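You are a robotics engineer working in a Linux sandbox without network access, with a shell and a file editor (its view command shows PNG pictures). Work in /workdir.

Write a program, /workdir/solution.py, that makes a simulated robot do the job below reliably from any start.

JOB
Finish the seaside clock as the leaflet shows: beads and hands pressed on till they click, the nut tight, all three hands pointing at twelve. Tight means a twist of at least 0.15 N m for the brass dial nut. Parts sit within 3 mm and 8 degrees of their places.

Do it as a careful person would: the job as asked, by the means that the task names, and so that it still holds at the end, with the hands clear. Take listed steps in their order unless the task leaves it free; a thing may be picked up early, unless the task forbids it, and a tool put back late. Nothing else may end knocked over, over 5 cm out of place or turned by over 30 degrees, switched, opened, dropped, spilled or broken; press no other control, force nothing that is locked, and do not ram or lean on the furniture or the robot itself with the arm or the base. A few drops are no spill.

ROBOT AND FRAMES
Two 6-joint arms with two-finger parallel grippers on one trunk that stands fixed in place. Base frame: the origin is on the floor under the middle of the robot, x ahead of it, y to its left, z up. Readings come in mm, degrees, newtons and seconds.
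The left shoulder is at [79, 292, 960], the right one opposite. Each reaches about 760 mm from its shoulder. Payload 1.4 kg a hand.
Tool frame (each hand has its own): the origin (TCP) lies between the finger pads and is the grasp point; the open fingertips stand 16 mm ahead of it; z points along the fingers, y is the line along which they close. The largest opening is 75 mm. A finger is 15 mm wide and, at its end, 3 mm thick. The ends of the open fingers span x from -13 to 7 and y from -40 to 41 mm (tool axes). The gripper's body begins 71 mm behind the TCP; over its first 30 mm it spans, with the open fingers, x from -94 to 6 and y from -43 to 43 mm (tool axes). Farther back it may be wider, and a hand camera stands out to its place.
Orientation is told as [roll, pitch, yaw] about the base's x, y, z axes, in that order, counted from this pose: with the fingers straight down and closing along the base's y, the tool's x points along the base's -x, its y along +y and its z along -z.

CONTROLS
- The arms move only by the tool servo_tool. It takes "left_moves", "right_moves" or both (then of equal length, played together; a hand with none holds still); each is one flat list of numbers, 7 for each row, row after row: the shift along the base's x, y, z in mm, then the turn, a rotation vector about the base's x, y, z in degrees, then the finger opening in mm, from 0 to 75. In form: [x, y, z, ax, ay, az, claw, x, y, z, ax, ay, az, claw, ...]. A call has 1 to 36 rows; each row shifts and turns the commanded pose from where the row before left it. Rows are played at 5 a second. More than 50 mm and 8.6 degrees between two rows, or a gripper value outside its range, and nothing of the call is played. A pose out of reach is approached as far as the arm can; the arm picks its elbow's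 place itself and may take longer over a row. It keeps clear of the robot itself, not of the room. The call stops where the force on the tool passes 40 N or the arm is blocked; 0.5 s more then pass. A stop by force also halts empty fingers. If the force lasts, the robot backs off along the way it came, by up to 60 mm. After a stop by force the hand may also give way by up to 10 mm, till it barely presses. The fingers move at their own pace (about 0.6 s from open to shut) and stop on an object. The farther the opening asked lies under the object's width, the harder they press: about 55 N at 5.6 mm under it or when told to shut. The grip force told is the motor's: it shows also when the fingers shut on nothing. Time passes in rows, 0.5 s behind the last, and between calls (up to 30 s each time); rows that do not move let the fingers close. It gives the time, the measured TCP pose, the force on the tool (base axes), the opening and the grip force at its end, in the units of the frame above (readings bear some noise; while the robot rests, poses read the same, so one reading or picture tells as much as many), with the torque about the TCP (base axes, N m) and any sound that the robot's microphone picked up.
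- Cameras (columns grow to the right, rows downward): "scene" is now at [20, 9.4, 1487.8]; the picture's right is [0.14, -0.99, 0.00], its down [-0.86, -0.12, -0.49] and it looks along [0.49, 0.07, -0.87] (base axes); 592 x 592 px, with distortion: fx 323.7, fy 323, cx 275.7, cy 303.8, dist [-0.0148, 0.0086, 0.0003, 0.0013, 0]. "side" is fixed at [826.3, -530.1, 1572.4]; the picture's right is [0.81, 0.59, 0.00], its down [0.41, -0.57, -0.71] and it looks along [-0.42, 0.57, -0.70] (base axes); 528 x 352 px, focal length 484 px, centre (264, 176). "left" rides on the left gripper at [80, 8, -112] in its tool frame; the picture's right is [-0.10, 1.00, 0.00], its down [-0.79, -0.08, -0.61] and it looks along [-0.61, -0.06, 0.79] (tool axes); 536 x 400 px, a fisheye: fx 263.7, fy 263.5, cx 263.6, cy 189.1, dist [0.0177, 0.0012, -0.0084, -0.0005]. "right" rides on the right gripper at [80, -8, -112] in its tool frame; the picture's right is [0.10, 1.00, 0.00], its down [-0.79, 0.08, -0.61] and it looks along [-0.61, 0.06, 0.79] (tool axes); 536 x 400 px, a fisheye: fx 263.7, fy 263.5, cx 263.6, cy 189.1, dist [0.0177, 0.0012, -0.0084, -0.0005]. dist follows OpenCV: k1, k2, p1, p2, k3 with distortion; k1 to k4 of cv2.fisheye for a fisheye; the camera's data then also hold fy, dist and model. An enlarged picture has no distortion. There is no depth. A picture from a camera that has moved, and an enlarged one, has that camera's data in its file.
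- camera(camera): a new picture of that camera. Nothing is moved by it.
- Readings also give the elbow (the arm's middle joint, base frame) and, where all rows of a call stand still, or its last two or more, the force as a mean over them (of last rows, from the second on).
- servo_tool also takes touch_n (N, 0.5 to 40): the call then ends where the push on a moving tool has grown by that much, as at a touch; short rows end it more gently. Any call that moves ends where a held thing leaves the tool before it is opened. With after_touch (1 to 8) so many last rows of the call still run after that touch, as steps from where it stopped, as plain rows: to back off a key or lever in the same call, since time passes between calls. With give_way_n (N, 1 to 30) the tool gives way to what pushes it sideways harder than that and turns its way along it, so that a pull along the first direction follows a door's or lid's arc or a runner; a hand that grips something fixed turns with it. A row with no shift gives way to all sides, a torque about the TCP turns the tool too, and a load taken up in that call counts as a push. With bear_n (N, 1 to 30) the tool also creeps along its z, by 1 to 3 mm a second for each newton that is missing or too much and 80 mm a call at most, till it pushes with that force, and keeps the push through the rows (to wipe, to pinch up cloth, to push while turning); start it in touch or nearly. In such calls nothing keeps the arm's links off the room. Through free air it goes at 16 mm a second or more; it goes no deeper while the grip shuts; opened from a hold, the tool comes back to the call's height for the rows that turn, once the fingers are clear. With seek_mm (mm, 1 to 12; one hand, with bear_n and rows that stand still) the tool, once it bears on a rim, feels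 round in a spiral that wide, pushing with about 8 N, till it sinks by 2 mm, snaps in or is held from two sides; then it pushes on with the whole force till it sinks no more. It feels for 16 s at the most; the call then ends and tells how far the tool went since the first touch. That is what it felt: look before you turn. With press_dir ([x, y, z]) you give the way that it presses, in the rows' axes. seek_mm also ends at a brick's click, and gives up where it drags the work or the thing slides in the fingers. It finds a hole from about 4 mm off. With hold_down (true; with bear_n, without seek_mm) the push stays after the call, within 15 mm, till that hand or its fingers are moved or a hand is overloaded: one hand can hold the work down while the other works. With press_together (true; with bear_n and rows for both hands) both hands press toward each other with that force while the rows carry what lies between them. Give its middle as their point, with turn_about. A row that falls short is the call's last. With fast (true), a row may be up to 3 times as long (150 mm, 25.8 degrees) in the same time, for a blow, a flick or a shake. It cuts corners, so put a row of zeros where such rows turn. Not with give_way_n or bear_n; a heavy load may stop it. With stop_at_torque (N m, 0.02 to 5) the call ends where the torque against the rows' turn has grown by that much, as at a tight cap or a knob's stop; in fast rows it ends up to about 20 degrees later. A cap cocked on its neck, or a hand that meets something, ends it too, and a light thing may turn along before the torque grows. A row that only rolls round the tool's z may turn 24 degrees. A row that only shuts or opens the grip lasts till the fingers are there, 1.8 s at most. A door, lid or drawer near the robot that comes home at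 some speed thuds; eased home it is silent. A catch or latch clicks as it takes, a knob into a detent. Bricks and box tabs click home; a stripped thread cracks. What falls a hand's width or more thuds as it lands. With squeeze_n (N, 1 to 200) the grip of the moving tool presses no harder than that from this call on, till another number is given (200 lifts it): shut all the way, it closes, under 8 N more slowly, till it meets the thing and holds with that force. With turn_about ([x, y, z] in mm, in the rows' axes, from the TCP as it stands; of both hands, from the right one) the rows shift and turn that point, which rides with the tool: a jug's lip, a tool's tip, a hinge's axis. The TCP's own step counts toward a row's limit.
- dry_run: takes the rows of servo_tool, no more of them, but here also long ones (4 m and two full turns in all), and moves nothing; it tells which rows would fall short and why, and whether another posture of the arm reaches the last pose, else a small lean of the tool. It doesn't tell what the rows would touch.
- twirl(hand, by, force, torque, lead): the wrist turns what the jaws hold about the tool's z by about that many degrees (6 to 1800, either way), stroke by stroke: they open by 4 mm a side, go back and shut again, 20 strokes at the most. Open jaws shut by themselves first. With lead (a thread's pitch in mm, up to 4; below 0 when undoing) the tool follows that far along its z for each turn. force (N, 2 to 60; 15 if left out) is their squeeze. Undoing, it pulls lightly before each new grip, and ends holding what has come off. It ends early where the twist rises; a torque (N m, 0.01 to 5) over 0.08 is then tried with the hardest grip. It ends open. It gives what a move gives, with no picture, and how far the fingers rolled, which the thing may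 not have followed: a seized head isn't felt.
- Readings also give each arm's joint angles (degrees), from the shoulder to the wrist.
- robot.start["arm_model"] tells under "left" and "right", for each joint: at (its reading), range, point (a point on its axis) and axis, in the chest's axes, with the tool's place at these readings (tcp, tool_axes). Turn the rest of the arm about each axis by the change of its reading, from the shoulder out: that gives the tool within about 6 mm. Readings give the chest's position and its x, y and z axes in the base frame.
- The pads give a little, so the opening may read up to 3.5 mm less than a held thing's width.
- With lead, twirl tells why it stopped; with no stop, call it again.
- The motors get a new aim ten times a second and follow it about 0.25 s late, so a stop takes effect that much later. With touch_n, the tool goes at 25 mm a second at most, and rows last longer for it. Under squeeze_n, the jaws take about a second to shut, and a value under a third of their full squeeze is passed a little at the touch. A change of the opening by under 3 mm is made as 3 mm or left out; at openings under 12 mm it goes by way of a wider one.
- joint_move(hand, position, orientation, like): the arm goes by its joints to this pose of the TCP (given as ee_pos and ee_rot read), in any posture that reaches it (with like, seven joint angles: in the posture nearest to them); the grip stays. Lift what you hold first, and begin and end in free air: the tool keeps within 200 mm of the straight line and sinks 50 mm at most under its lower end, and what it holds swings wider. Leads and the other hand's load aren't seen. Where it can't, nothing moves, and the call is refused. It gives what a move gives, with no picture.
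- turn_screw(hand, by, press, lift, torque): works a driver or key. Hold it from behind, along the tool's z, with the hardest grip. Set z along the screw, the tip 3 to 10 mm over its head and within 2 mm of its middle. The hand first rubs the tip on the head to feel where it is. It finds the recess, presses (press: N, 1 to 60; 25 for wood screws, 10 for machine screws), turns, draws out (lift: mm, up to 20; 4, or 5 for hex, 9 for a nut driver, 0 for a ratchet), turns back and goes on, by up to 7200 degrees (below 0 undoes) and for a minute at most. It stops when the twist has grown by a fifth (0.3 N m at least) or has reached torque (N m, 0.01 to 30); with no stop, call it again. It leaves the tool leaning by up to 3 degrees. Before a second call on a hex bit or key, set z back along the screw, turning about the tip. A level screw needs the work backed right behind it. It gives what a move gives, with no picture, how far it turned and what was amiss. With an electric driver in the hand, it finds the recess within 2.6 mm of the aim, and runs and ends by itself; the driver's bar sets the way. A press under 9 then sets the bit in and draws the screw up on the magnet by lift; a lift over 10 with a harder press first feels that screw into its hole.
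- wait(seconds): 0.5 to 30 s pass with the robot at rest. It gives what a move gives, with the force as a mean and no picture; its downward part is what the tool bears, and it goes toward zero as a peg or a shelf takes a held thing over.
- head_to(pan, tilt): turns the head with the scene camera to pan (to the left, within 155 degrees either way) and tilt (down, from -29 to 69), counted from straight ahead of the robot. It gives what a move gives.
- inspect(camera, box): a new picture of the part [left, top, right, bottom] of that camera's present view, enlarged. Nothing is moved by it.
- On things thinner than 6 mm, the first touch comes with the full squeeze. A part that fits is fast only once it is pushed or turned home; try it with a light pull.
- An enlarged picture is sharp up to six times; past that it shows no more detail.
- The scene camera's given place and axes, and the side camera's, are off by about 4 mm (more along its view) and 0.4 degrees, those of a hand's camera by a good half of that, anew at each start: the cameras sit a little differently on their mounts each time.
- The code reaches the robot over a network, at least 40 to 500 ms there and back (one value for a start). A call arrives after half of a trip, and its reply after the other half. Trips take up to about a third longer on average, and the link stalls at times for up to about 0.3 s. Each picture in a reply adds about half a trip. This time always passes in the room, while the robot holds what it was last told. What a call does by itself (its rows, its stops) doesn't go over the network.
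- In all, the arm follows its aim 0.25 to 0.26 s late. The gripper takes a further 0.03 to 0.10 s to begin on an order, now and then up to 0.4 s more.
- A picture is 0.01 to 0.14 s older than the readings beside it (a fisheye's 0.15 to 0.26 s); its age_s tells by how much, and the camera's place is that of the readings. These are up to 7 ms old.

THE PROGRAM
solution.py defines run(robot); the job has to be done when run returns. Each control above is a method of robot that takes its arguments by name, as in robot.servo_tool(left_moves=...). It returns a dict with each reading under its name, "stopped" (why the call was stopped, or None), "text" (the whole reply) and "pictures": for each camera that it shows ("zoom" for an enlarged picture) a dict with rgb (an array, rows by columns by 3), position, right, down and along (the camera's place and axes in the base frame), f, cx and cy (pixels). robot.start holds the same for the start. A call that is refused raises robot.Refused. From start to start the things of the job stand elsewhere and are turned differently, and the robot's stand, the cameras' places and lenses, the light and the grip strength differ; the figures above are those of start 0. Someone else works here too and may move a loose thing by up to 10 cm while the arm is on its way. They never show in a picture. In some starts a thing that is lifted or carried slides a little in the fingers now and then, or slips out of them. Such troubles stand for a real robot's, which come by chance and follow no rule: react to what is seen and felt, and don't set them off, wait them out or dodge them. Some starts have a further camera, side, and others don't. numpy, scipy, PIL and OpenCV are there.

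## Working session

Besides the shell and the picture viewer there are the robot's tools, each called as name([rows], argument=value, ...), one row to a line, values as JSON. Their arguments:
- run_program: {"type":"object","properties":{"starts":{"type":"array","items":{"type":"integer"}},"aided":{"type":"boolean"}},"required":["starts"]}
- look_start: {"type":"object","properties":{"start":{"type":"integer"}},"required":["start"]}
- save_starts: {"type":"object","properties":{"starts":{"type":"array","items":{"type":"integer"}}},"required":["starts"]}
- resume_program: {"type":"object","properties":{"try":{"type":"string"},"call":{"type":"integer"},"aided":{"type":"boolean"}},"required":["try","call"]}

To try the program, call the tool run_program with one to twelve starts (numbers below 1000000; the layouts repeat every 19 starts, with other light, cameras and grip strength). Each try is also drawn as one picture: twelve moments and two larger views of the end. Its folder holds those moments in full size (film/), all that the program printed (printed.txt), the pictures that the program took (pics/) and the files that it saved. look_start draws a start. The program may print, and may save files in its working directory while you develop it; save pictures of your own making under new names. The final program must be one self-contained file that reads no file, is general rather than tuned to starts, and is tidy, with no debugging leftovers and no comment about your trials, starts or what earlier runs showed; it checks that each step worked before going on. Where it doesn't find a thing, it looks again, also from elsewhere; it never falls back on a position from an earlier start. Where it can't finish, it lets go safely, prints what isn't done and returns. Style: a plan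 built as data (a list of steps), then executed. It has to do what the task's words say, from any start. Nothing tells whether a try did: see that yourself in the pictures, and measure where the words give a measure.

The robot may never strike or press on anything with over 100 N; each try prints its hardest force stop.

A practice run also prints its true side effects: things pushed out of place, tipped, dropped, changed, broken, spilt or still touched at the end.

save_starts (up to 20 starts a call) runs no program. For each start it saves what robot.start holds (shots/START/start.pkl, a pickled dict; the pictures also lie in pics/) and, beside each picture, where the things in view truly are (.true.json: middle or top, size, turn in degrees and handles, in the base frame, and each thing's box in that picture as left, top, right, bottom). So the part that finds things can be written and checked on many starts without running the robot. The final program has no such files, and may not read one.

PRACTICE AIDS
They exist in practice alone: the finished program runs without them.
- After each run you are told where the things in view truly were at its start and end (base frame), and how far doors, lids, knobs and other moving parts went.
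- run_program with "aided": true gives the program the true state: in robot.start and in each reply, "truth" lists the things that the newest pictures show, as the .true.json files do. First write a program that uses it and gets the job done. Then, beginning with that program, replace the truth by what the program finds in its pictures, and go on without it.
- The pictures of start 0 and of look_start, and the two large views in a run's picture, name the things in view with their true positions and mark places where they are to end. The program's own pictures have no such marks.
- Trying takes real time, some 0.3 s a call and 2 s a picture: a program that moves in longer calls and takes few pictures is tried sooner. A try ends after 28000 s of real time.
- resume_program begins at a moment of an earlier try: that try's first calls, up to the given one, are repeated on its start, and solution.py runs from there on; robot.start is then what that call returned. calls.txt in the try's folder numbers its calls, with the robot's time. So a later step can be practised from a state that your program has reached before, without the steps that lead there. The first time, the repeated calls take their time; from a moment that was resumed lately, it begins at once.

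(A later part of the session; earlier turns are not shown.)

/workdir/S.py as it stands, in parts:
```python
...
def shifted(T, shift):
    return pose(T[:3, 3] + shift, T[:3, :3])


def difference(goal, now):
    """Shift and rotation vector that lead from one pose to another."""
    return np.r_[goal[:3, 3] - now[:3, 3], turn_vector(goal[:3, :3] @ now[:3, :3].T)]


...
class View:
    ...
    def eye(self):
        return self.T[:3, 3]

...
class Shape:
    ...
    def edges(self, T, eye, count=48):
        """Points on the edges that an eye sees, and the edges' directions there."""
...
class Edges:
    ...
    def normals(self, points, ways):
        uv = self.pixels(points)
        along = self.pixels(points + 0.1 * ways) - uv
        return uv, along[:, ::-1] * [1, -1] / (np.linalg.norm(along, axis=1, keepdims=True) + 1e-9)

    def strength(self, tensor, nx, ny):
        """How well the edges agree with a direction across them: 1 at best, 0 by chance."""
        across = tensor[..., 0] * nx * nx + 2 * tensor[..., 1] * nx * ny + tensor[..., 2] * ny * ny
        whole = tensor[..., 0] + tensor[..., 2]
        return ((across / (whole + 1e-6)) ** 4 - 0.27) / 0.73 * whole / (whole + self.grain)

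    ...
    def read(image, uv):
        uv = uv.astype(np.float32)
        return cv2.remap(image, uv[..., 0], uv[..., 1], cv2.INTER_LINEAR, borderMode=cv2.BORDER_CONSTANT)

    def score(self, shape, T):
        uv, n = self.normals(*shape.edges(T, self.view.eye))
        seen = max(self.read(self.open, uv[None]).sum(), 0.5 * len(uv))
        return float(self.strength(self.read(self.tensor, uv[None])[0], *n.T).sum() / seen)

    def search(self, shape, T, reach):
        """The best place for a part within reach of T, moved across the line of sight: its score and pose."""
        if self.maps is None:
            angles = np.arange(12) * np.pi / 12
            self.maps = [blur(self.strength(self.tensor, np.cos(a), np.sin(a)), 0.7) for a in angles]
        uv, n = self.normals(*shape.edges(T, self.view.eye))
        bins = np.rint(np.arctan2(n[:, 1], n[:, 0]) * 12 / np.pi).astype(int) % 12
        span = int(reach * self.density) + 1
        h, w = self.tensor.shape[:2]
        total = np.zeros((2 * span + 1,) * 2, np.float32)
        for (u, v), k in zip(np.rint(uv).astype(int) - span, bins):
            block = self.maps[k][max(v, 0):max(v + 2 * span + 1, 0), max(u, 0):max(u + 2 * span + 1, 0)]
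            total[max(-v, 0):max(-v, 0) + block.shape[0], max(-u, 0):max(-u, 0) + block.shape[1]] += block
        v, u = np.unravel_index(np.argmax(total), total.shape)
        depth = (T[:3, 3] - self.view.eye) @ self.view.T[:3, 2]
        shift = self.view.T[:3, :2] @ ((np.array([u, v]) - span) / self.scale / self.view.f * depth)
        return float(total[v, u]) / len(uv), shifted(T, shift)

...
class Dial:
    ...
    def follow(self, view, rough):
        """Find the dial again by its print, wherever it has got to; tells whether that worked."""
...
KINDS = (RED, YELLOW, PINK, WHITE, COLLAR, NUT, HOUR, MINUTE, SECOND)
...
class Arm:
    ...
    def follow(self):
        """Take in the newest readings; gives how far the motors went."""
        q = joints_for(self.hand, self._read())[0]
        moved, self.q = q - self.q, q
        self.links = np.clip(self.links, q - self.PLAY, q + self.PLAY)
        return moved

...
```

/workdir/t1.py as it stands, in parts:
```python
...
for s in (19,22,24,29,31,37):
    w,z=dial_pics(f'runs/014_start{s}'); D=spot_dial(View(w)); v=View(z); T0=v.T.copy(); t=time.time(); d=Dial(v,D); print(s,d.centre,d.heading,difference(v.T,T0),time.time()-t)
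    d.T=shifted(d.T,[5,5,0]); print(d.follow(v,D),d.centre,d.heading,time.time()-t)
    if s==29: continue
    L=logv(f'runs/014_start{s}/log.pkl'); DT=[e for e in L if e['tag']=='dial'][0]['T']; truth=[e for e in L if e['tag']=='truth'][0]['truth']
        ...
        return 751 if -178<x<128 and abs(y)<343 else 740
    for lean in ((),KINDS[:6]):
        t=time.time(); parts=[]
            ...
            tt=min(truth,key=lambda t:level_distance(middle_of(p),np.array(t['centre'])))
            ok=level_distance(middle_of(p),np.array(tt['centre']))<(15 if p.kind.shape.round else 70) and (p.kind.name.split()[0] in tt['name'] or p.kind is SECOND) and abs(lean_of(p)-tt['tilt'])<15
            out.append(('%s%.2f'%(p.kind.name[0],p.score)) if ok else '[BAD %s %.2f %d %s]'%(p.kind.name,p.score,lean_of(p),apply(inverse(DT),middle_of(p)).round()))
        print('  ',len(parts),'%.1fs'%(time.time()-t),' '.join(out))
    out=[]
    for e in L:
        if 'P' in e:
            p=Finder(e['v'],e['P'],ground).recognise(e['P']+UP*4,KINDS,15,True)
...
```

```bash
cd /workdir && python - <<'EOF'
s=open('src/c_edges.py').read()
a=s.index("    def score(self"); b=s.index("    def search")
s=s[:a]+'''    def score(self, shape, T):
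        """How well a part's edges show, in the direction in which they show least."""
        uv, n = self.normals(*shape.edges(T, self.view.eye))
        due = (n.T * np.maximum(self.read(self.open, uv[None])[0], 0.1)) @ n
        shown = (n.T * self.strength(self.read(self.tensor, uv[None])[0], *n.T)) @ n
        return float(np.linalg.eigvals(np.linalg.solve(due + 0.5 * np.eye(2), shown)).real.min())

'''+s[b:]
s=s.replace('''        for (u, v), k in zip(np.rint(uv).astype(int) - span, bins):
            block = self.maps[k][''','''        shares = np.sum(n @ np.linalg.inv(n.T @ n + 0.5 * np.eye(2)) * n, 1).astype(np.float32) / 2
        for (u, v), k, share in zip(np.rint(uv).astype(int) - span, bins, shares):
            block = share * self.maps[k][''')
s=s.replace("float(total[v, u]) / len(uv)","float(total[v, u])")
open('src/c_edges.py','w').write(s)
s=open('t1.py').read()
s=s.replace("; print(s,d.centre,d.heading,difference(v.T,T0),time.time()-t)","; print(s)").replace("    d.T=shifted(d.T,[5,5,0]); print(d.follow(v,D),d.centre,d.heading,time.time()-t)\n","")
s=s.replace("for lean in ((),KINDS[:6])","for lean in (KINDS[:6],)").replace("if 'P' in e:","if 'P' in e and 'minute hand' not in e['tag']:").replace("else 70)","else 80)").replace("' '.join(out))","' '.join(out)[:500])")
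open('t1.py','w').write(s)
EOF
cat src/[a-e]_*.py > S.py; python t1.py
```

```text
19
   17 16.0s c0.96 w0.78 w0.77 r0.77 y0.76 w0.74 y0.74 p0.73 n0.72 p0.72 s0.69 p0.68 p0.66 w0.65 [BAD hour hand 0.62 178 [ -9. 295. -13.]] y0.61 [BAD minute hand 0.61 179 [ -9. 230. -13.]]
   hour:hour 0.69 175 z759.4 | minu:minu 0.71 1 z759.0 | seco:seco 0.81 3 z755.3 | coll:coll 0.88 1 z757.8 | bras:nut 0.58 3 z750.5 | red :red  0.80 0 z749.7 | pink:pink 0.83 1 z751.8 | whit:whit 0.81 1 z749.5 | yell:yell 0.66 1 z739.9 | whit:whit 0.87 179 z739.8
22
   18 15.2s c0.95 w0.78 w0.77 w0.74 w0.73 s0.71 p0.71 p0.71 p0.70 r0.68 m0.68 y0.68 h0.68 [BAD red bead 0.57 164 [-200.  -61.  -35.]] n0.51 [BAD collar 0.49 52 [219. -21. -18.]] [BAD yellow bead 0.46 16 [-188. -193.  -28.]] [BAD white bead 0.35 88 [ 171. -176.  -24.]]
   hour:hour 0.70 175 z758.5 | minu:minu 0.72 1 z758.7 | seco:seco 0.82 2 z755.9 | coll:coll 0.87 0 z757.5 | bras:nut 0.56 21 z736.0 | red :red  0.69 0 z751.2 | whit:whit 0.82 1 z752.5 | pink:pink 0.82 1 z751.8 | yell:yell 0.80 0 z750.7
24
   20 22.3s c0.88 y0.75 y0.75 r0.74 y0.74 n0.67 s0.67 p0.63 w0.63 w0.61 w0.59 w0.58 [BAD collar 0.57 82 [ 206. -180.  -16.]] p0.57 p0.55 p0.52 m0.49 h0.45 [BAD white bead 0.41 95 [197. 236. -25.]] [BAD white bead 0.36 90 [210. -28. -25.]]
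   hour:hour 0.58 176 z757.6 | minu:minu 0.60 177 z757.9 | seco:seco 0.78 2 z756.9 | coll:coll 0.86 0 z756.6 | bras:nut 0.65 1 z750.4 | red :red  0.63 2 z751.3 | pink:pink 0.68 2 z744.0 | whit:whit 0.54 4 z750.7 | yell:yell 0.60 4 z740.5 | whit:whit 0.60 178 z741.5
29
31
   19 18.6s c0.90 y0.80 y0.78 n0.76 r0.74 y0.73 w0.72 w0.68 w0.66 w0.66 s0.66 p0.65 p0.64 p0.57 p0.55 m0.49 h0.48 [BAD collar 0.43 50 [ 169. -309.  -18.]] [BAD white bead 0.39 117 [-211.  303.  -23.]]
   hour:hour 0.59 175 z758.3 | minu:minu 0.60 1 z758.7 | seco:seco 0.77 3 z755.7 | coll:coll 0.88 0 z757.6 | bras:nut 0.59 2 z750.4 | red :red  0.77 176 z739.9 | pink:pink 0.80 1 z751.9 | whit:whit 0.83 0 z747.2 | yell:yell 0.77 1 z739.5
37
   17 16.8s c0.95 n0.80 r0.80 y0.77 y0.75 w0.72 w0.71 s0.71 y0.70 w0.67 p0.66 p0.65 p0.63 p0.61 h0.59 w0.59 m0.57
   hour:hour 0.54 1 z759.0 | minu:minu 0.52 177 z758.8 | seco:seco 0.68 4 z754.4 | coll:coll 0.88 0 z757.7 | bras:nut 0.68 1 z750.4 | red :red  0.79 0 z749.4 | pink:pink 0.84 1 z752.1 | whit:whit 0.82 3 z749.7 | yell:yell 0.72 0 z739.7
```

```bash
cd /workdir && ls && wc -l src/* && cat src/a_geom.py src/b_view.py
```

```text
S.py
base0.py
cal0.pkl
cal15.pkl
cal4.pkl
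dev.py
exp_run.py
pics
runs
sheet.py
shots
solution.py
src
start0
t1.py
t2.py
  159 src/a_geom.py
   58 src/b_view.py
  154 src/c_edges.py
  185 src/d_dial.py
  138 src/d_parts.py
  262 src/e_arm.py
   46 src/x_exp.py
 1002 total
"""Finishes the seaside clock: beads, collar, nut and hands, in the order of the leaflet."""
from collections import namedtuple

import cv2
import numpy as np
from scipy import ndimage
from scipy.optimize import least_squares
from scipy.spatial.transform import Rotation

UP = np.array([0.0, 0.0, 1.0])
TOOL_DOWN = np.diag([-1.0, 1.0, -1.0])
HANDS = ("left", "right")


class Trouble(Exception):
    """A step went otherwise than planned."""


class Stopped(Trouble):
    """The robot ended a move early."""


# ---------------------------------------------------------------- geometry

def turn(vector):
    """Rotation matrix of a rotation vector in degrees."""
    return Rotation.from_rotvec(np.radians(vector)).as_matrix()


def turn_vector(matrix):
    return np.degrees(Rotation.from_matrix(matrix).as_rotvec())


def unit(v):
    return np.asarray(v, float) / max(np.linalg.norm(v), 1e-9)


def wrap(angle):
    return (angle + 180.0) % 360.0 - 180.0


def heading_of(v):
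    return float(np.degrees(np.arctan2(v[1], v[0])))


def level(heading):
    return np.array([np.cos(np.radians(heading)), np.sin(np.radians(heading)), 0.0])


def angle_between(a, b):
    return float(np.degrees(np.arccos(np.clip(unit(a) @ unit(b), -1, 1))))


def attitude(heading, tilt):
    """Tool axes with the fingers leaning from straight down by tilt toward heading."""
    return turn([0, 0, heading]) @ turn([0, -tilt, 0]) @ TOOL_DOWN


def swing(a, b):
    """The shortest turn that brings one direction onto another."""
    return turn(unit(np.cross(a, b) + [1e-6, 0, 0]) * angle_between(a, b))


def circle(count):
    angles = np.arange(count) * 2 * np.pi / count
    return np.stack([np.cos(angles), np.sin(angles), 0 * angles], -1)


def level_distance(a, b):
    return np.linalg.norm((np.asarray(a) - b)[..., :2], axis=-1)


def level_grid(xs, ys, z):
    X, Y = np.meshgrid(xs, ys, indexing="ij")
    return np.stack([X, Y, np.full(X.shape, float(z))], -1)


def pose(position, axes=np.eye(3)):
    T = np.eye(4)
    T[:3, :3], T[:3, 3] = axes, position
    return T


def pinned(point, local, axes):
    """The pose with these axes whose local point lies at the given one."""
    return pose(point - axes @ local, axes)


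def inverse(T):
    return pose(-T[:3, :3].T @ T[:3, 3], T[:3, :3].T)


def apply(T, points):
    return np.asarray(points, float) @ T[:3, :3].T + T[:3, 3]


def shifted(T, shift):
    return pose(T[:3, 3] + shift, T[:3, :3])


def difference(goal, now):
    """Shift and rotation vector that lead from one pose to another."""
    return np.r_[goal[:3, 3] - now[:3, 3], turn_vector(goal[:3, :3] @ now[:3, :3].T)]


def stepped(T, step):
    return pose(T[:3, 3] + step[:3], turn(step[3:]) @ T[:3, :3])


# -------------------------------------------------------------- kinematics

SHOULDER = {"left": np.array([60.0, 300.0, 960.0]), "right": np.array([60.0, -300.0, 960.0])}
LINKS = np.array([[0, 0, 0], [20, 0, 0], [0, 0, 264], [245, 0, 60], [0, 0, -74], [0, 0, 0]], float)
JOINT_AXES = np.array([[0, 0, 1], [0, 1, 0], [0, 1, 0], [0, 1, 0], [1, 0, 0], [0, 0, 1]], float)
JOINT_ZERO = np.array([0, 0, 90, 90, 0, 0], float)
JOINT_LOW = np.array([-148, -88, 2, -88, -88, -118], float)
JOINT_HIGH = np.array([148, 118, 175, 88, 88, 118], float)
FLANGE = pose([-44, 0, -166.3], TOOL_DOWN)


def chain(hand, q):
    """Frames of the six joints and of the tool."""
    T, frames = pose(SHOULDER[hand]), []
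    for link, R in zip(LINKS, turn(JOINT_AXES * (q - JOINT_ZERO)[:, None])):
        T = T @ pose(link, R)
        frames.append(T)
    return frames + [T @ FLANGE]


def forward(hand, q):
    return chain(hand, q)[-1]


def joints_for(hand, T):
    """Elbow-up joint angles for a tool pose, and by how many mm the arm is longer than needed."""
    wrist = T @ inverse(FLANGE)
    centre = wrist[:3, 3] - SHOULDER[hand]
    yaw = heading_of(centre)
    back = turn([0, 0, -yaw])
    centre, R = back @ centre, back @ wrist[:3, :3]
    pitch = np.arctan2(R[0, 2], R[2, 2])
    side = -np.arcsin(np.clip(R[1, 2], -1, 1))
    roll = np.arctan2(R[1, 0], R[1, 1])
    x = centre[0] - LINKS[4, 2] * np.sin(pitch) - LINKS[1, 0]
    z = centre[2] - LINKS[4, 2] * np.cos(pitch)
    upper, fore, span = LINKS[2, 2], np.linalg.norm(LINKS[3]), np.hypot(x, z)
    bend = np.arccos(np.clip((span ** 2 - upper ** 2 - fore ** 2) / (2 * upper * fore), -1, 1))
    shoulder = np.arctan2(x, z) - np.arctan2(fore * np.sin(bend), upper + fore * np.cos(bend))
    elbow = bend - np.arctan2(LINKS[3, 0], LINKS[3, 2])
    q = np.degrees([0, shoulder, elbow, pitch - shoulder - elbow, side, roll]) + JOINT_ZERO
    q[0] = yaw
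    return q, upper + fore - span


def radial(hand, point):
    """Heading and level distance of a point from an arm's foot."""
    d = np.asarray(point)[:2] - SHOULDER[hand][:2]
    return heading_of(d), float(np.linalg.norm(d))


# ---------------------------------------------------------------- pictures

class View:
    """A picture with its lens, its camera's pose and the outlines of what is known to block the view."""

    def __init__(self, picture):
        self.rgb = np.asarray(picture["rgb"])[..., :3]
        axes = np.array([picture["right"], picture["down"], picture["along"]], float).T
        self.T = pose(picture["position"], Rotation.from_matrix(axes).as_matrix())
        self.f = np.array([picture["f"], picture.get("fy", picture["f"])], float)
        self.centre = np.array([picture["cx"], picture["cy"]], float)
        self.model = picture.get("model") if picture.get("dist") is not None else None
        self.dist = np.asarray(picture["dist"], float) if self.model else None
        self.blinds = []

    @property
    def eye(self):
        return self.T[:3, 3]

    def project(self, points, T=None):
        T = self.T if T is None else T
        X = (np.asarray(points, float) - T[:3, 3]) @ T[:3, :3]
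        if self.model == "fisheye":
            r = np.maximum(np.hypot(X[..., 0], X[..., 1]), 1e-9)
            a = np.arctan2(r, X[..., 2])
            xy = X[..., :2] * (a * np.polyval(np.r_[self.dist[3::-1], 1], a * a) / r)[..., None]
        else:
            xy = X[..., :2] / np.maximum(X[..., 2:], 1e-3)
            if self.model:
                k1, k2, p1, p2, k3 = self.dist[:5]
                x, y = xy[..., 0], xy[..., 1]
                r2 = np.minimum(x * x + y * y, 4.0)
                gain = 1 + r2 * (k1 + r2 * (k2 + r2 * k3))
                xy = np.stack([x * gain + 2 * p1 * x * y + p2 * (r2 + 2 * x * x),
                               y * gain + p1 * (r2 + 2 * y * y) + 2 * p2 * x * y], -1)
        return xy * self.f + self.centre - 0.5

    def inside(self, uv, margin=0):
        h, w = self.rgb.shape[:2]
        return ((uv[..., 0] >= margin) & (uv[..., 0] <= w - 1 - margin)
                & (uv[..., 1] >= margin) & (uv[..., 1] <= h - 1 - margin))

    def on_level(self, uv, z):
        """Where pixels of an enlarged picture meet the level plane at height z."""
        xy = (np.asarray(uv, float) + 0.5 - self.centre) / self.f
        rays = np.concatenate([xy, np.ones_like(xy[..., :1])], -1) @ self.T[:3, :3].T
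        return self.eye + rays * (z - self.eye[2]) / rays[..., 2:]

    def sample(self, points, image=None, T=None):
        """The picture's values at a two-dimensional array of points in space."""
        uv = self.project(points, T).astype(np.float32)
        image = self.rgb if image is None else image
        return cv2.remap(image, uv[..., 0], uv[..., 1], cv2.INTER_LINEAR, borderMode=cv2.BORDER_REPLICATE)


def blur(image, sigma):
    return cv2.GaussianBlur(np.asarray(image, np.float32), (0, 0), sigma)
```

```bash
cd /workdir && cat src/c_edges.py src/d_dial.py
```

```text
# ------------------------------------------------------------------- edges

class Shape:
    """A round part in its own frame: origin in the middle of its underside, z up its axis, x along its blade."""

    BLADE_Z = 1.0

    def __init__(self, radius, height, bore=0.0, through=True, seam=0.0, chamfer=0.0, dome=0.0, blade=()):
        self.radius, self.height, self.bore, self.through = radius, height, bore, through
        self.seam, self.chamfer, self.middle = seam, chamfer, UP * height / 2
        self.blade = np.array([(*corner, self.BLADE_Z) for corner in blade]).reshape(-1, 3)
        self.round, self.reversible = not blade, through and not blade
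        self.hub = self if self.round else Shape(radius, height, bore, through)
        rim = circle(12) * radius
        self.hull = np.vstack([rim, rim + UP * height, 0.6 * rim + UP * (height + dome), self.blade])

    def drop(self, axes):
        """How far the lowest point lies under the middle."""
        return -((self.hull - self.middle) @ axes[2]).min()

    def marks(self, T, eye):
        """Points that an eye sees: on the wall, on the face's rim and nearer its middle."""
        e, ring = unit(apply(inverse(T), eye)), circle(20)
        wall = ring[ring @ e > 0.2] * self.radius
        face, z = ring[:len(ring) * (abs(e[2]) > 0.2)], UP * self.height * (e[2] > 0)
        groups = (np.vstack([wall + 0.6 * self.middle, wall + 1.4 * self.middle]),
                  face * 0.87 * self.radius + z, face * max(0.47 * self.radius, self.bore + 1.1) + z)
        return [apply(T, points) for points in groups]

    def edges(self, T, eye, count=48):
        """Points on the edges that an eye sees, and the edges' directions there."""
        e = apply(inverse(T), eye)
        ring = circle(count)
        around = np.cross(UP, ring)
        facing, sparse = ring @ e > self.radius, np.arange(count) % 3 == 0
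        above, below = e[2] > self.height, e[2] < 0
        circles = [(self.radius, 0.0, facing | below),
                   (self.radius, self.height - self.chamfer, facing | above),
                   (self.radius - self.chamfer, self.height, np.full(count, above and self.chamfer > 0)),
                   (self.radius, self.seam, facing & sparse & (self.seam > 0)),
                   (self.bore, 0.0, sparse & (below and self.bore > 0)),
                   (self.bore, self.height, sparse & (above and self.bore > 0 and self.through))]
        points = [ring[seen] * radius + z * UP for radius, z, seen in circles]
        ways = [around[seen] for _, _, seen in circles]
        off_axis = np.hypot(e[0], e[1])
        if off_axis > self.radius:
            spread = np.degrees(np.arccos(self.radius / off_axis))
            steps = int(count / 6 * self.height / self.radius * off_axis / np.linalg.norm(e))
            for side in (-1, 1):
                rise = (np.arange(steps) + 0.5)[:, None] / max(steps, 1) * self.height * UP
                points.append(level(heading_of(e) + side * spread) * self.radius + rise)
                ways.append(np.tile(UP, (steps, 1)))
        for side in (-1, 1):
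            corners = self.blade * [1, side, 1]
            for a, b in zip(corners, corners[1:]):
                line = np.linspace(a, b, int(np.linalg.norm(b - a) / 2.5) + 3)[1:-1]
                on_top = line + (e - line) * (self.height - self.BLADE_Z) / max(e[2] - self.BLADE_Z, 1.0)
                line = line[np.hypot(on_top[:, 0], on_top[:, 1]) > self.radius + 0.5]
                points.append(line)
                ways.append(np.tile(unit(b - a), (len(line), 1)))
        return apply(T, np.concatenate(points)), np.concatenate(ways) @ T[:3, :3].T


class Edges:
    """The colour edges of an enlarged picture, scaled to a given number of pixels for each mm at a point."""

    def __init__(self, view, point, density):
        self.view = view
        self.scale = min(1.0, density * np.linalg.norm(point - view.eye) / view.f[0])
        self.density = self.scale * view.f[0] / np.linalg.norm(point - view.eye)
        size = int(round(view.rgb.shape[1] * self.scale)), int(round(view.rgb.shape[0] * self.scale))
        self.scale = np.array(size) / view.rgb.shape[1::-1]
        image = blur(cv2.resize(np.sqrt(view.rgb.astype(np.float32) + 8), size, interpolation=cv2.INTER_AREA), 0.8)
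        gx, gy = cv2.Sobel(image, -1, 1, 0), cv2.Sobel(image, -1, 0, 1)
        self.tensor = np.stack([(gx * gx).sum(-1), (gx * gy).sum(-1), (gy * gy).sum(-1)], -1)
        self.grain = 2.5 * np.median(self.tensor[..., 0] + self.tensor[..., 2]) + 0.25
        self.open = np.ones(self.tensor.shape[:2], np.float32)
        for outline in view.blinds:
            cv2.fillConvexPoly(self.open, cv2.convexHull(np.rint(outline * self.scale).astype(np.int32)), 0.0)
        self.tensor *= self.open[..., None]
        self.maps = None

    def pixels(self, points):
        return (self.view.project(points) + 0.5) * self.scale - 0.5

    def normals(self, points, ways):
        uv = self.pixels(points)
        along = self.pixels(points + 0.1 * ways) - uv
        return uv, along[:, ::-1] * [1, -1] / (np.linalg.norm(along, axis=1, keepdims=True) + 1e-9)

    def strength(self, tensor, nx, ny):
        """How well the edges agree with a direction across them: 1 at best, 0 by chance."""
        across = tensor[..., 0] * nx * nx + 2 * tensor[..., 1] * nx * ny + tensor[..., 2] * ny * ny
        whole = tensor[..., 0] + tensor[..., 2]
        return ((across / (whole + 1e-6)) ** 4 - 0.27) / 0.73 * whole / (whole + self.grain)

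    @staticmethod
    def read(image, uv):
        uv = uv.astype(np.float32)
        return cv2.remap(image, uv[..., 0], uv[..., 1], cv2.INTER_LINEAR, borderMode=cv2.BORDER_CONSTANT)

    def score(self, shape, T):
        """How well a part's edges show, in the direction in which they show least."""
        uv, n = self.normals(*shape.edges(T, self.view.eye))
        due = (n.T * np.maximum(self.read(self.open, uv[None])[0], 0.1)) @ n
        shown = (n.T * self.strength(self.read(self.tensor, uv[None])[0], *n.T)) @ n
        return float(np.linalg.eigvals(np.linalg.solve(due + 0.5 * np.eye(2), shown)).real.min())

    def search(self, shape, T, reach):
        """The best place for a part within reach of T, moved across the line of sight: its score and pose."""
        if self.maps is None:
            angles = np.arange(12) * np.pi / 12
            self.maps = [blur(self.strength(self.tensor, np.cos(a), np.sin(a)), 0.7) for a in angles]
        uv, n = self.normals(*shape.edges(T, self.view.eye))
        bins = np.rint(np.arctan2(n[:, 1], n[:, 0]) * 12 / np.pi).astype(int) % 12
        span = int(reach * self.density) + 1
        h, w = self.tensor.shape[:2]
        total = np.zeros((2 * span + 1,) * 2, np.float32)
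        shares = np.sum(n @ np.linalg.inv(n.T @ n + 0.5 * np.eye(2)) * n, 1).astype(np.float32) / 2
        for (u, v), k, share in zip(np.rint(uv).astype(int) - span, bins, shares):
            block = share * self.maps[k][max(v, 0):max(v + 2 * span + 1, 0), max(u, 0):max(u + 2 * span + 1, 0)]
            total[max(-v, 0):max(-v, 0) + block.shape[0], max(-u, 0):max(-u, 0) + block.shape[1]] += block
        v, u = np.unravel_index(np.argmax(total), total.shape)
        depth = (T[:3, 3] - self.view.eye) @ self.view.T[:3, 2]
        shift = self.view.T[:3, :2] @ ((np.array([u, v]) - span) / self.scale / self.view.f * depth)
        return float(total[v, u]), shifted(T, shift)

    def refine(self, shape, T, doubt, widths=(1.0, 0.7, 0.5, 0.35, 0.25, 0.2)):
        """Fit a part's edges. doubt maps six free numbers of spread one to its shift and turn."""
        start, x = T, np.zeros(doubt.shape[1])
        centre = pose(shape.middle)

        def placed(x):
            return stepped(start @ centre, doubt @ x) @ inverse(centre)

        for width in widths:
            T = placed(x)
            points, ways = shape.edges(T, self.view.eye, 96)
            uv, n = self.normals(points, ways)
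            sigma = max(width * self.density, 1.0)
            t = np.linspace(-2.5, 2.5, 31) * sigma
            tensor = self.read(self.tensor, uv[:, None] + n[:, None] * t[:, None])
            fit = np.maximum(self.strength(tensor, n[:, :1], n[:, 1:]), 0)
            weight = fit ** 2 * np.sqrt(tensor[..., 0] + tensor[..., 2]) * np.exp(-0.5 * (t / sigma) ** 2)
            offset = (weight * t).sum(1) / (weight.sum(1) + 1e-9)
            trust = (fit * weight).sum(1) / (weight.sum(1) + 1e-9) / (1 + (offset / sigma) ** 2)
            local = apply(inverse(T), points)
            J = np.stack([((self.pixels(apply(placed(x + 0.01 * e), local)) - uv) * n).sum(1) / 0.01
                          for e in np.eye(len(x))], -1)
            weighted = J.T * trust / (0.4 * self.density) ** 2
            x = x + np.linalg.solve(weighted @ J + np.eye(len(x)), weighted @ (1.2 * offset) - x)
        return placed(x)


# -------------------------------------------------------------------- dial

DIAL_Z = 773.4
DIAL_RADIUS = 95.0
PIN_CIRCLE, PIN_HEIGHT = 77.0, 5.0
PIN = Shape(2.5, PIN_HEIGHT, chamfer=0.9)
RIM = Shape(DIAL_RADIUS, 0.1)
PRINT_STEP = 0.4


def pin_foot(hour):
    """A pin's foot in the dial's frame: x toward twelve, z up, origin on the face."""
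    return level(-30.0 * hour) * PIN_CIRCLE


def peak(score):
    """Place of the largest value of a map, to a fraction of a cell, or None at its border."""
    i, j = np.unravel_index(np.argmax(score), score.shape)
    if not (0 < i < score.shape[0] - 1 and 0 < j < score.shape[1] - 1):
        return None
    lines = (score[i - 1:i + 2, j], score[i, j - 1:j + 2])
    return np.array([i, j]) + [0.5 * (a - c) / min(a - 2 * b + c, -1e-9) for a, b, c in lines]


def spot_dial(view):
    """Rough middle of the dial in a wide picture."""
    grid = level_grid(np.arange(150, 800, 3.0), np.arange(-450, 500, 3.0), DIAL_Z)
    rgb = view.sample(grid).astype(float)
    labels, count = ndimage.label(ndimage.binary_closing(rgb[..., 2] > 1.25 * rgb[..., 0] + 20))
    for k in np.argsort(-np.bincount(labels.ravel())[1:])[:4]:
        points = grid[labels == k + 1][:, :2].astype(np.float32)
        centre, radius = cv2.minEnclosingCircle(points)
        if abs(radius - DIAL_RADIUS) < 12 and len(points) * 9 > 0.55 * np.pi * radius ** 2:
            return np.r_[centre, DIAL_Z]
    return None


class Dial:
    """The dial's place, and its print as the mark by which a camera finds its own pose."""

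    SPAN = np.arange(-96, 96.01, PRINT_STEP)
    PATCH = 16

    def __init__(self, view, rough):
        self.T = self._find_pins(view, rough)
        self.grid = level_grid(self.SPAN, self.SPAN, 0)
        face = view.sample(apply(self.T, self.grid))
        self.print, self.colours = self._detail(face), blur(face, 2.0)
        self.patches = self._choose_patches(view)

    @property
    def centre(self):
        return self.T[:3, 3]

    @property
    def heading(self):
        return heading_of(self.T[:3, 0])

    @staticmethod
    def _find_pins(view, rough):
        """The dial's pose from its ring of pins; the ring also corrects the pose of the view."""
        coarse, fine = Edges(view, rough, 0.8), Edges(view, rough, 10)
        rim = coarse.refine(RIM, pose(rough), 10 * np.eye(6)[:, :3], (5, 4, 3, 2, 1.5, 1))[:3, 3]
        centre = view.on_level(view.project(rim), DIAL_Z)
        view.T = shifted(view.T, centre - rim)
        grid = level_grid(centre[0] + Dial.SPAN, centre[1] + Dial.SPAN, DIAL_Z)
        rgb, radius = view.sample(grid), level_distance(grid, centre)
        sand = (radius > 60) & (radius < 88) & (rgb[..., 0] > rgb[..., 2])
        if not sand.any():
            raise Trouble("the dial's beach is not in view")

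        def ring_at(heading):
            return [fine.search(PIN, pose(centre + turn([0, 0, heading]) @ pin_foot(h)), 1.6) for h in range(12)]

        headings = heading_of(centre - grid[sand].mean(0)) + np.arange(-14, 14.1, 1.0)
        twelve = max(headings, key=lambda heading: sum(score for score, _ in ring_at(heading)))
        found, model = [], []
        for hour, (_, T) in enumerate(ring_at(twelve)):
            T = fine.refine(PIN, fine.search(PIN, T, 1.5)[1], np.eye(6)[:, :2], (0.3,) * 5)
            if fine.score(PIN, T) > 0.3:
                found.append(T[:3, 3])
                model.append(pin_foot(hour))
        if len(found) < 9:
            raise Trouble("the dial's pins are not all in view")
        pixels, first = view.project(found), view.T.copy()

        def misfit(x):
            lean = turn([x[4], x[5], 0])
            view.T = pose(centre + x[3] * lean @ (first[:3, 3] - centre), lean @ first[:3, :3])
            ring = centre + [x[0], x[1], 0] + np.array(model) @ turn([0, 0, x[2]]).T
            return np.r_[(ring - view.on_level(pixels, DIAL_Z))[:, :2].ravel() / 0.1, x[4:] / 0.4]

        x = least_squares(misfit, [0, 0, twelve, 1, 0, 0], loss="soft_l1").x
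        if np.median(np.abs(misfit(x))) > 3:
            raise Trouble("the dial's pins do not form a ring")
        return pose(centre + [x[0], x[1], 0], turn([0, 0, x[2]]))

    @staticmethod
    def _detail(rgb):
        grey = rgb.astype(np.float32) @ np.float32([0.65, 0.35, 0.0])
        return blur(grey, 1.0) - blur(grey, 5.0)

    def _choose_patches(self, view):
        eye = apply(inverse(self.T), view.eye)
        free = np.linalg.norm(self.grid, axis=-1) < 92
        for foot, height, radius in [(np.zeros(3), 36, 7)] + [(pin_foot(h), 7, 4.5) for h in range(12)]:
            for z in np.linspace(0, height, 10):
                shadow = eye + (foot + z * UP - eye) * eye[2] / (eye[2] - z)
                free &= np.linalg.norm(self.grid - shadow, axis=-1) > radius
        size = 2 * self.PATCH + 1
        corner = np.sqrt(np.maximum(cv2.cornerMinEigenVal(self.print, size - 8, 3), 0))
        free = ndimage.minimum_filter(free, size - 6)
        good = free & (corner > 0.12 * np.percentile(corner[free], 95))
        cells = range(self.PATCH + 2, len(self.SPAN) - self.PATCH - 2, 15)
        return [(i, j) for i in cells for j in cells if good[i, j]]

    def follow(self, view, rough):
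        """Find the dial again by its print, wherever it has got to; tells whether that worked."""
        before, coarse = self.T, self.grid[::4, ::4]
        known = self.colours[40:-40:4, 40:-40:4]
        source, tried = blur(view.rgb, 1.5), []
        for heading in np.arange(-180, 180, 3.0):
            T = pose(rough, turn([0, 0, heading]))
            score = cv2.matchTemplate(view.sample(apply(T, coarse), source), known, cv2.TM_CCOEFF_NORMED)
            offset = (np.array(np.unravel_index(np.argmax(score), score.shape)) - 10) * 4 * PRINT_STEP
            tried.append((score.max(), T @ pose([*offset, 0])))
        self.T = max(tried, key=lambda entry: entry[0])[1]
        for reach in (6.0, 2.0):
            points, places = self._matches(view, view.T, reach)
            M = None if points is None else cv2.estimateAffinePartial2D(
                np.float32(points[:, :2]), np.float32(places[:, :2]), ransacReprojThreshold=0.8)[0]
            if M is None:
                self.T = before
                return False
            self.T = pose([*M @ [*self.T[:2, 3], 1], DIAL_Z], turn([0, 0, self.heading + heading_of(M[:, 0])]))
        return True

    def _matches(self, view, T, reach):
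        """Points of the print, and the pixels at which the picture shows them."""
        n, pad = self.PATCH, int(reach / PRINT_STEP)
        span = self.SPAN[0] + np.arange(-pad, len(self.SPAN) + pad) * PRINT_STEP
        grid = apply(self.T, level_grid(span, span, 0))
        density = view.f[0] * PRINT_STEP / np.linalg.norm(T[:3, 3] - self.T[:3, 3])
        source = blur(view.rgb, 0.35 * density) if density > 1.5 else view.rgb
        seen = self._detail(view.sample(grid, source, T))
        inside = view.inside(view.project(grid, T), 2)
        points, places = [], []
        for i, j in self.patches:
            if not inside[i + pad, j + pad]:
                continue
            score = cv2.matchTemplate(seen[i - n:i + n + 2 * pad + 1, j - n:j + n + 2 * pad + 1],
                                      self.print[i - n:i + n + 1, j - n:j + n + 1], cv2.TM_CCOEFF_NORMED)
            at = peak(score)
            if at is not None and score.max() > 0.55:
                points.append(self.grid[i, j])
                places.append(self.grid[i, j] + np.r_[at - pad, 0] * PRINT_STEP)
        if len(points) < 8:
            return None, None
        return apply(self.T, points), apply(self.T, places)

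    def locate(self, view, guess, reach=8.0):
        """The true pose of the camera that took a picture of the dial, or None."""
        T = guess
        for stage, search in enumerate((reach, 3.0, 1.6)):
            points, places = self._matches(view, T, search)
            if points is None:
                return None
            _, keep = cv2.findHomography(points[:, :2], places[:, :2], cv2.RANSAC, 1.2 if stage == 0 else 0.6)
            if keep is None or keep.sum() < 18:
                return None
            keep = keep.ravel() > 0
            points, rays = points[keep], (places[keep] - T[:3, 3]) @ T[:3, :3]

            def misfit(step):
                S = stepped(T, step)
                out = rays @ S[:3, :3].T
                hit = S[:3, 3] + out * (DIAL_Z - S[2, 3]) / out[:, 2:]
                return np.r_[(hit - points)[:, :2].ravel() / 0.15, difference(S, guess) / ([30] * 3 + [6] * 3)]

            fit = least_squares(misfit, np.zeros(6), loss="soft_l1", diff_step=None, x_scale=[1] * 3 + [0.3] * 3)
            T = stepped(T, fit.x)
        return T
```

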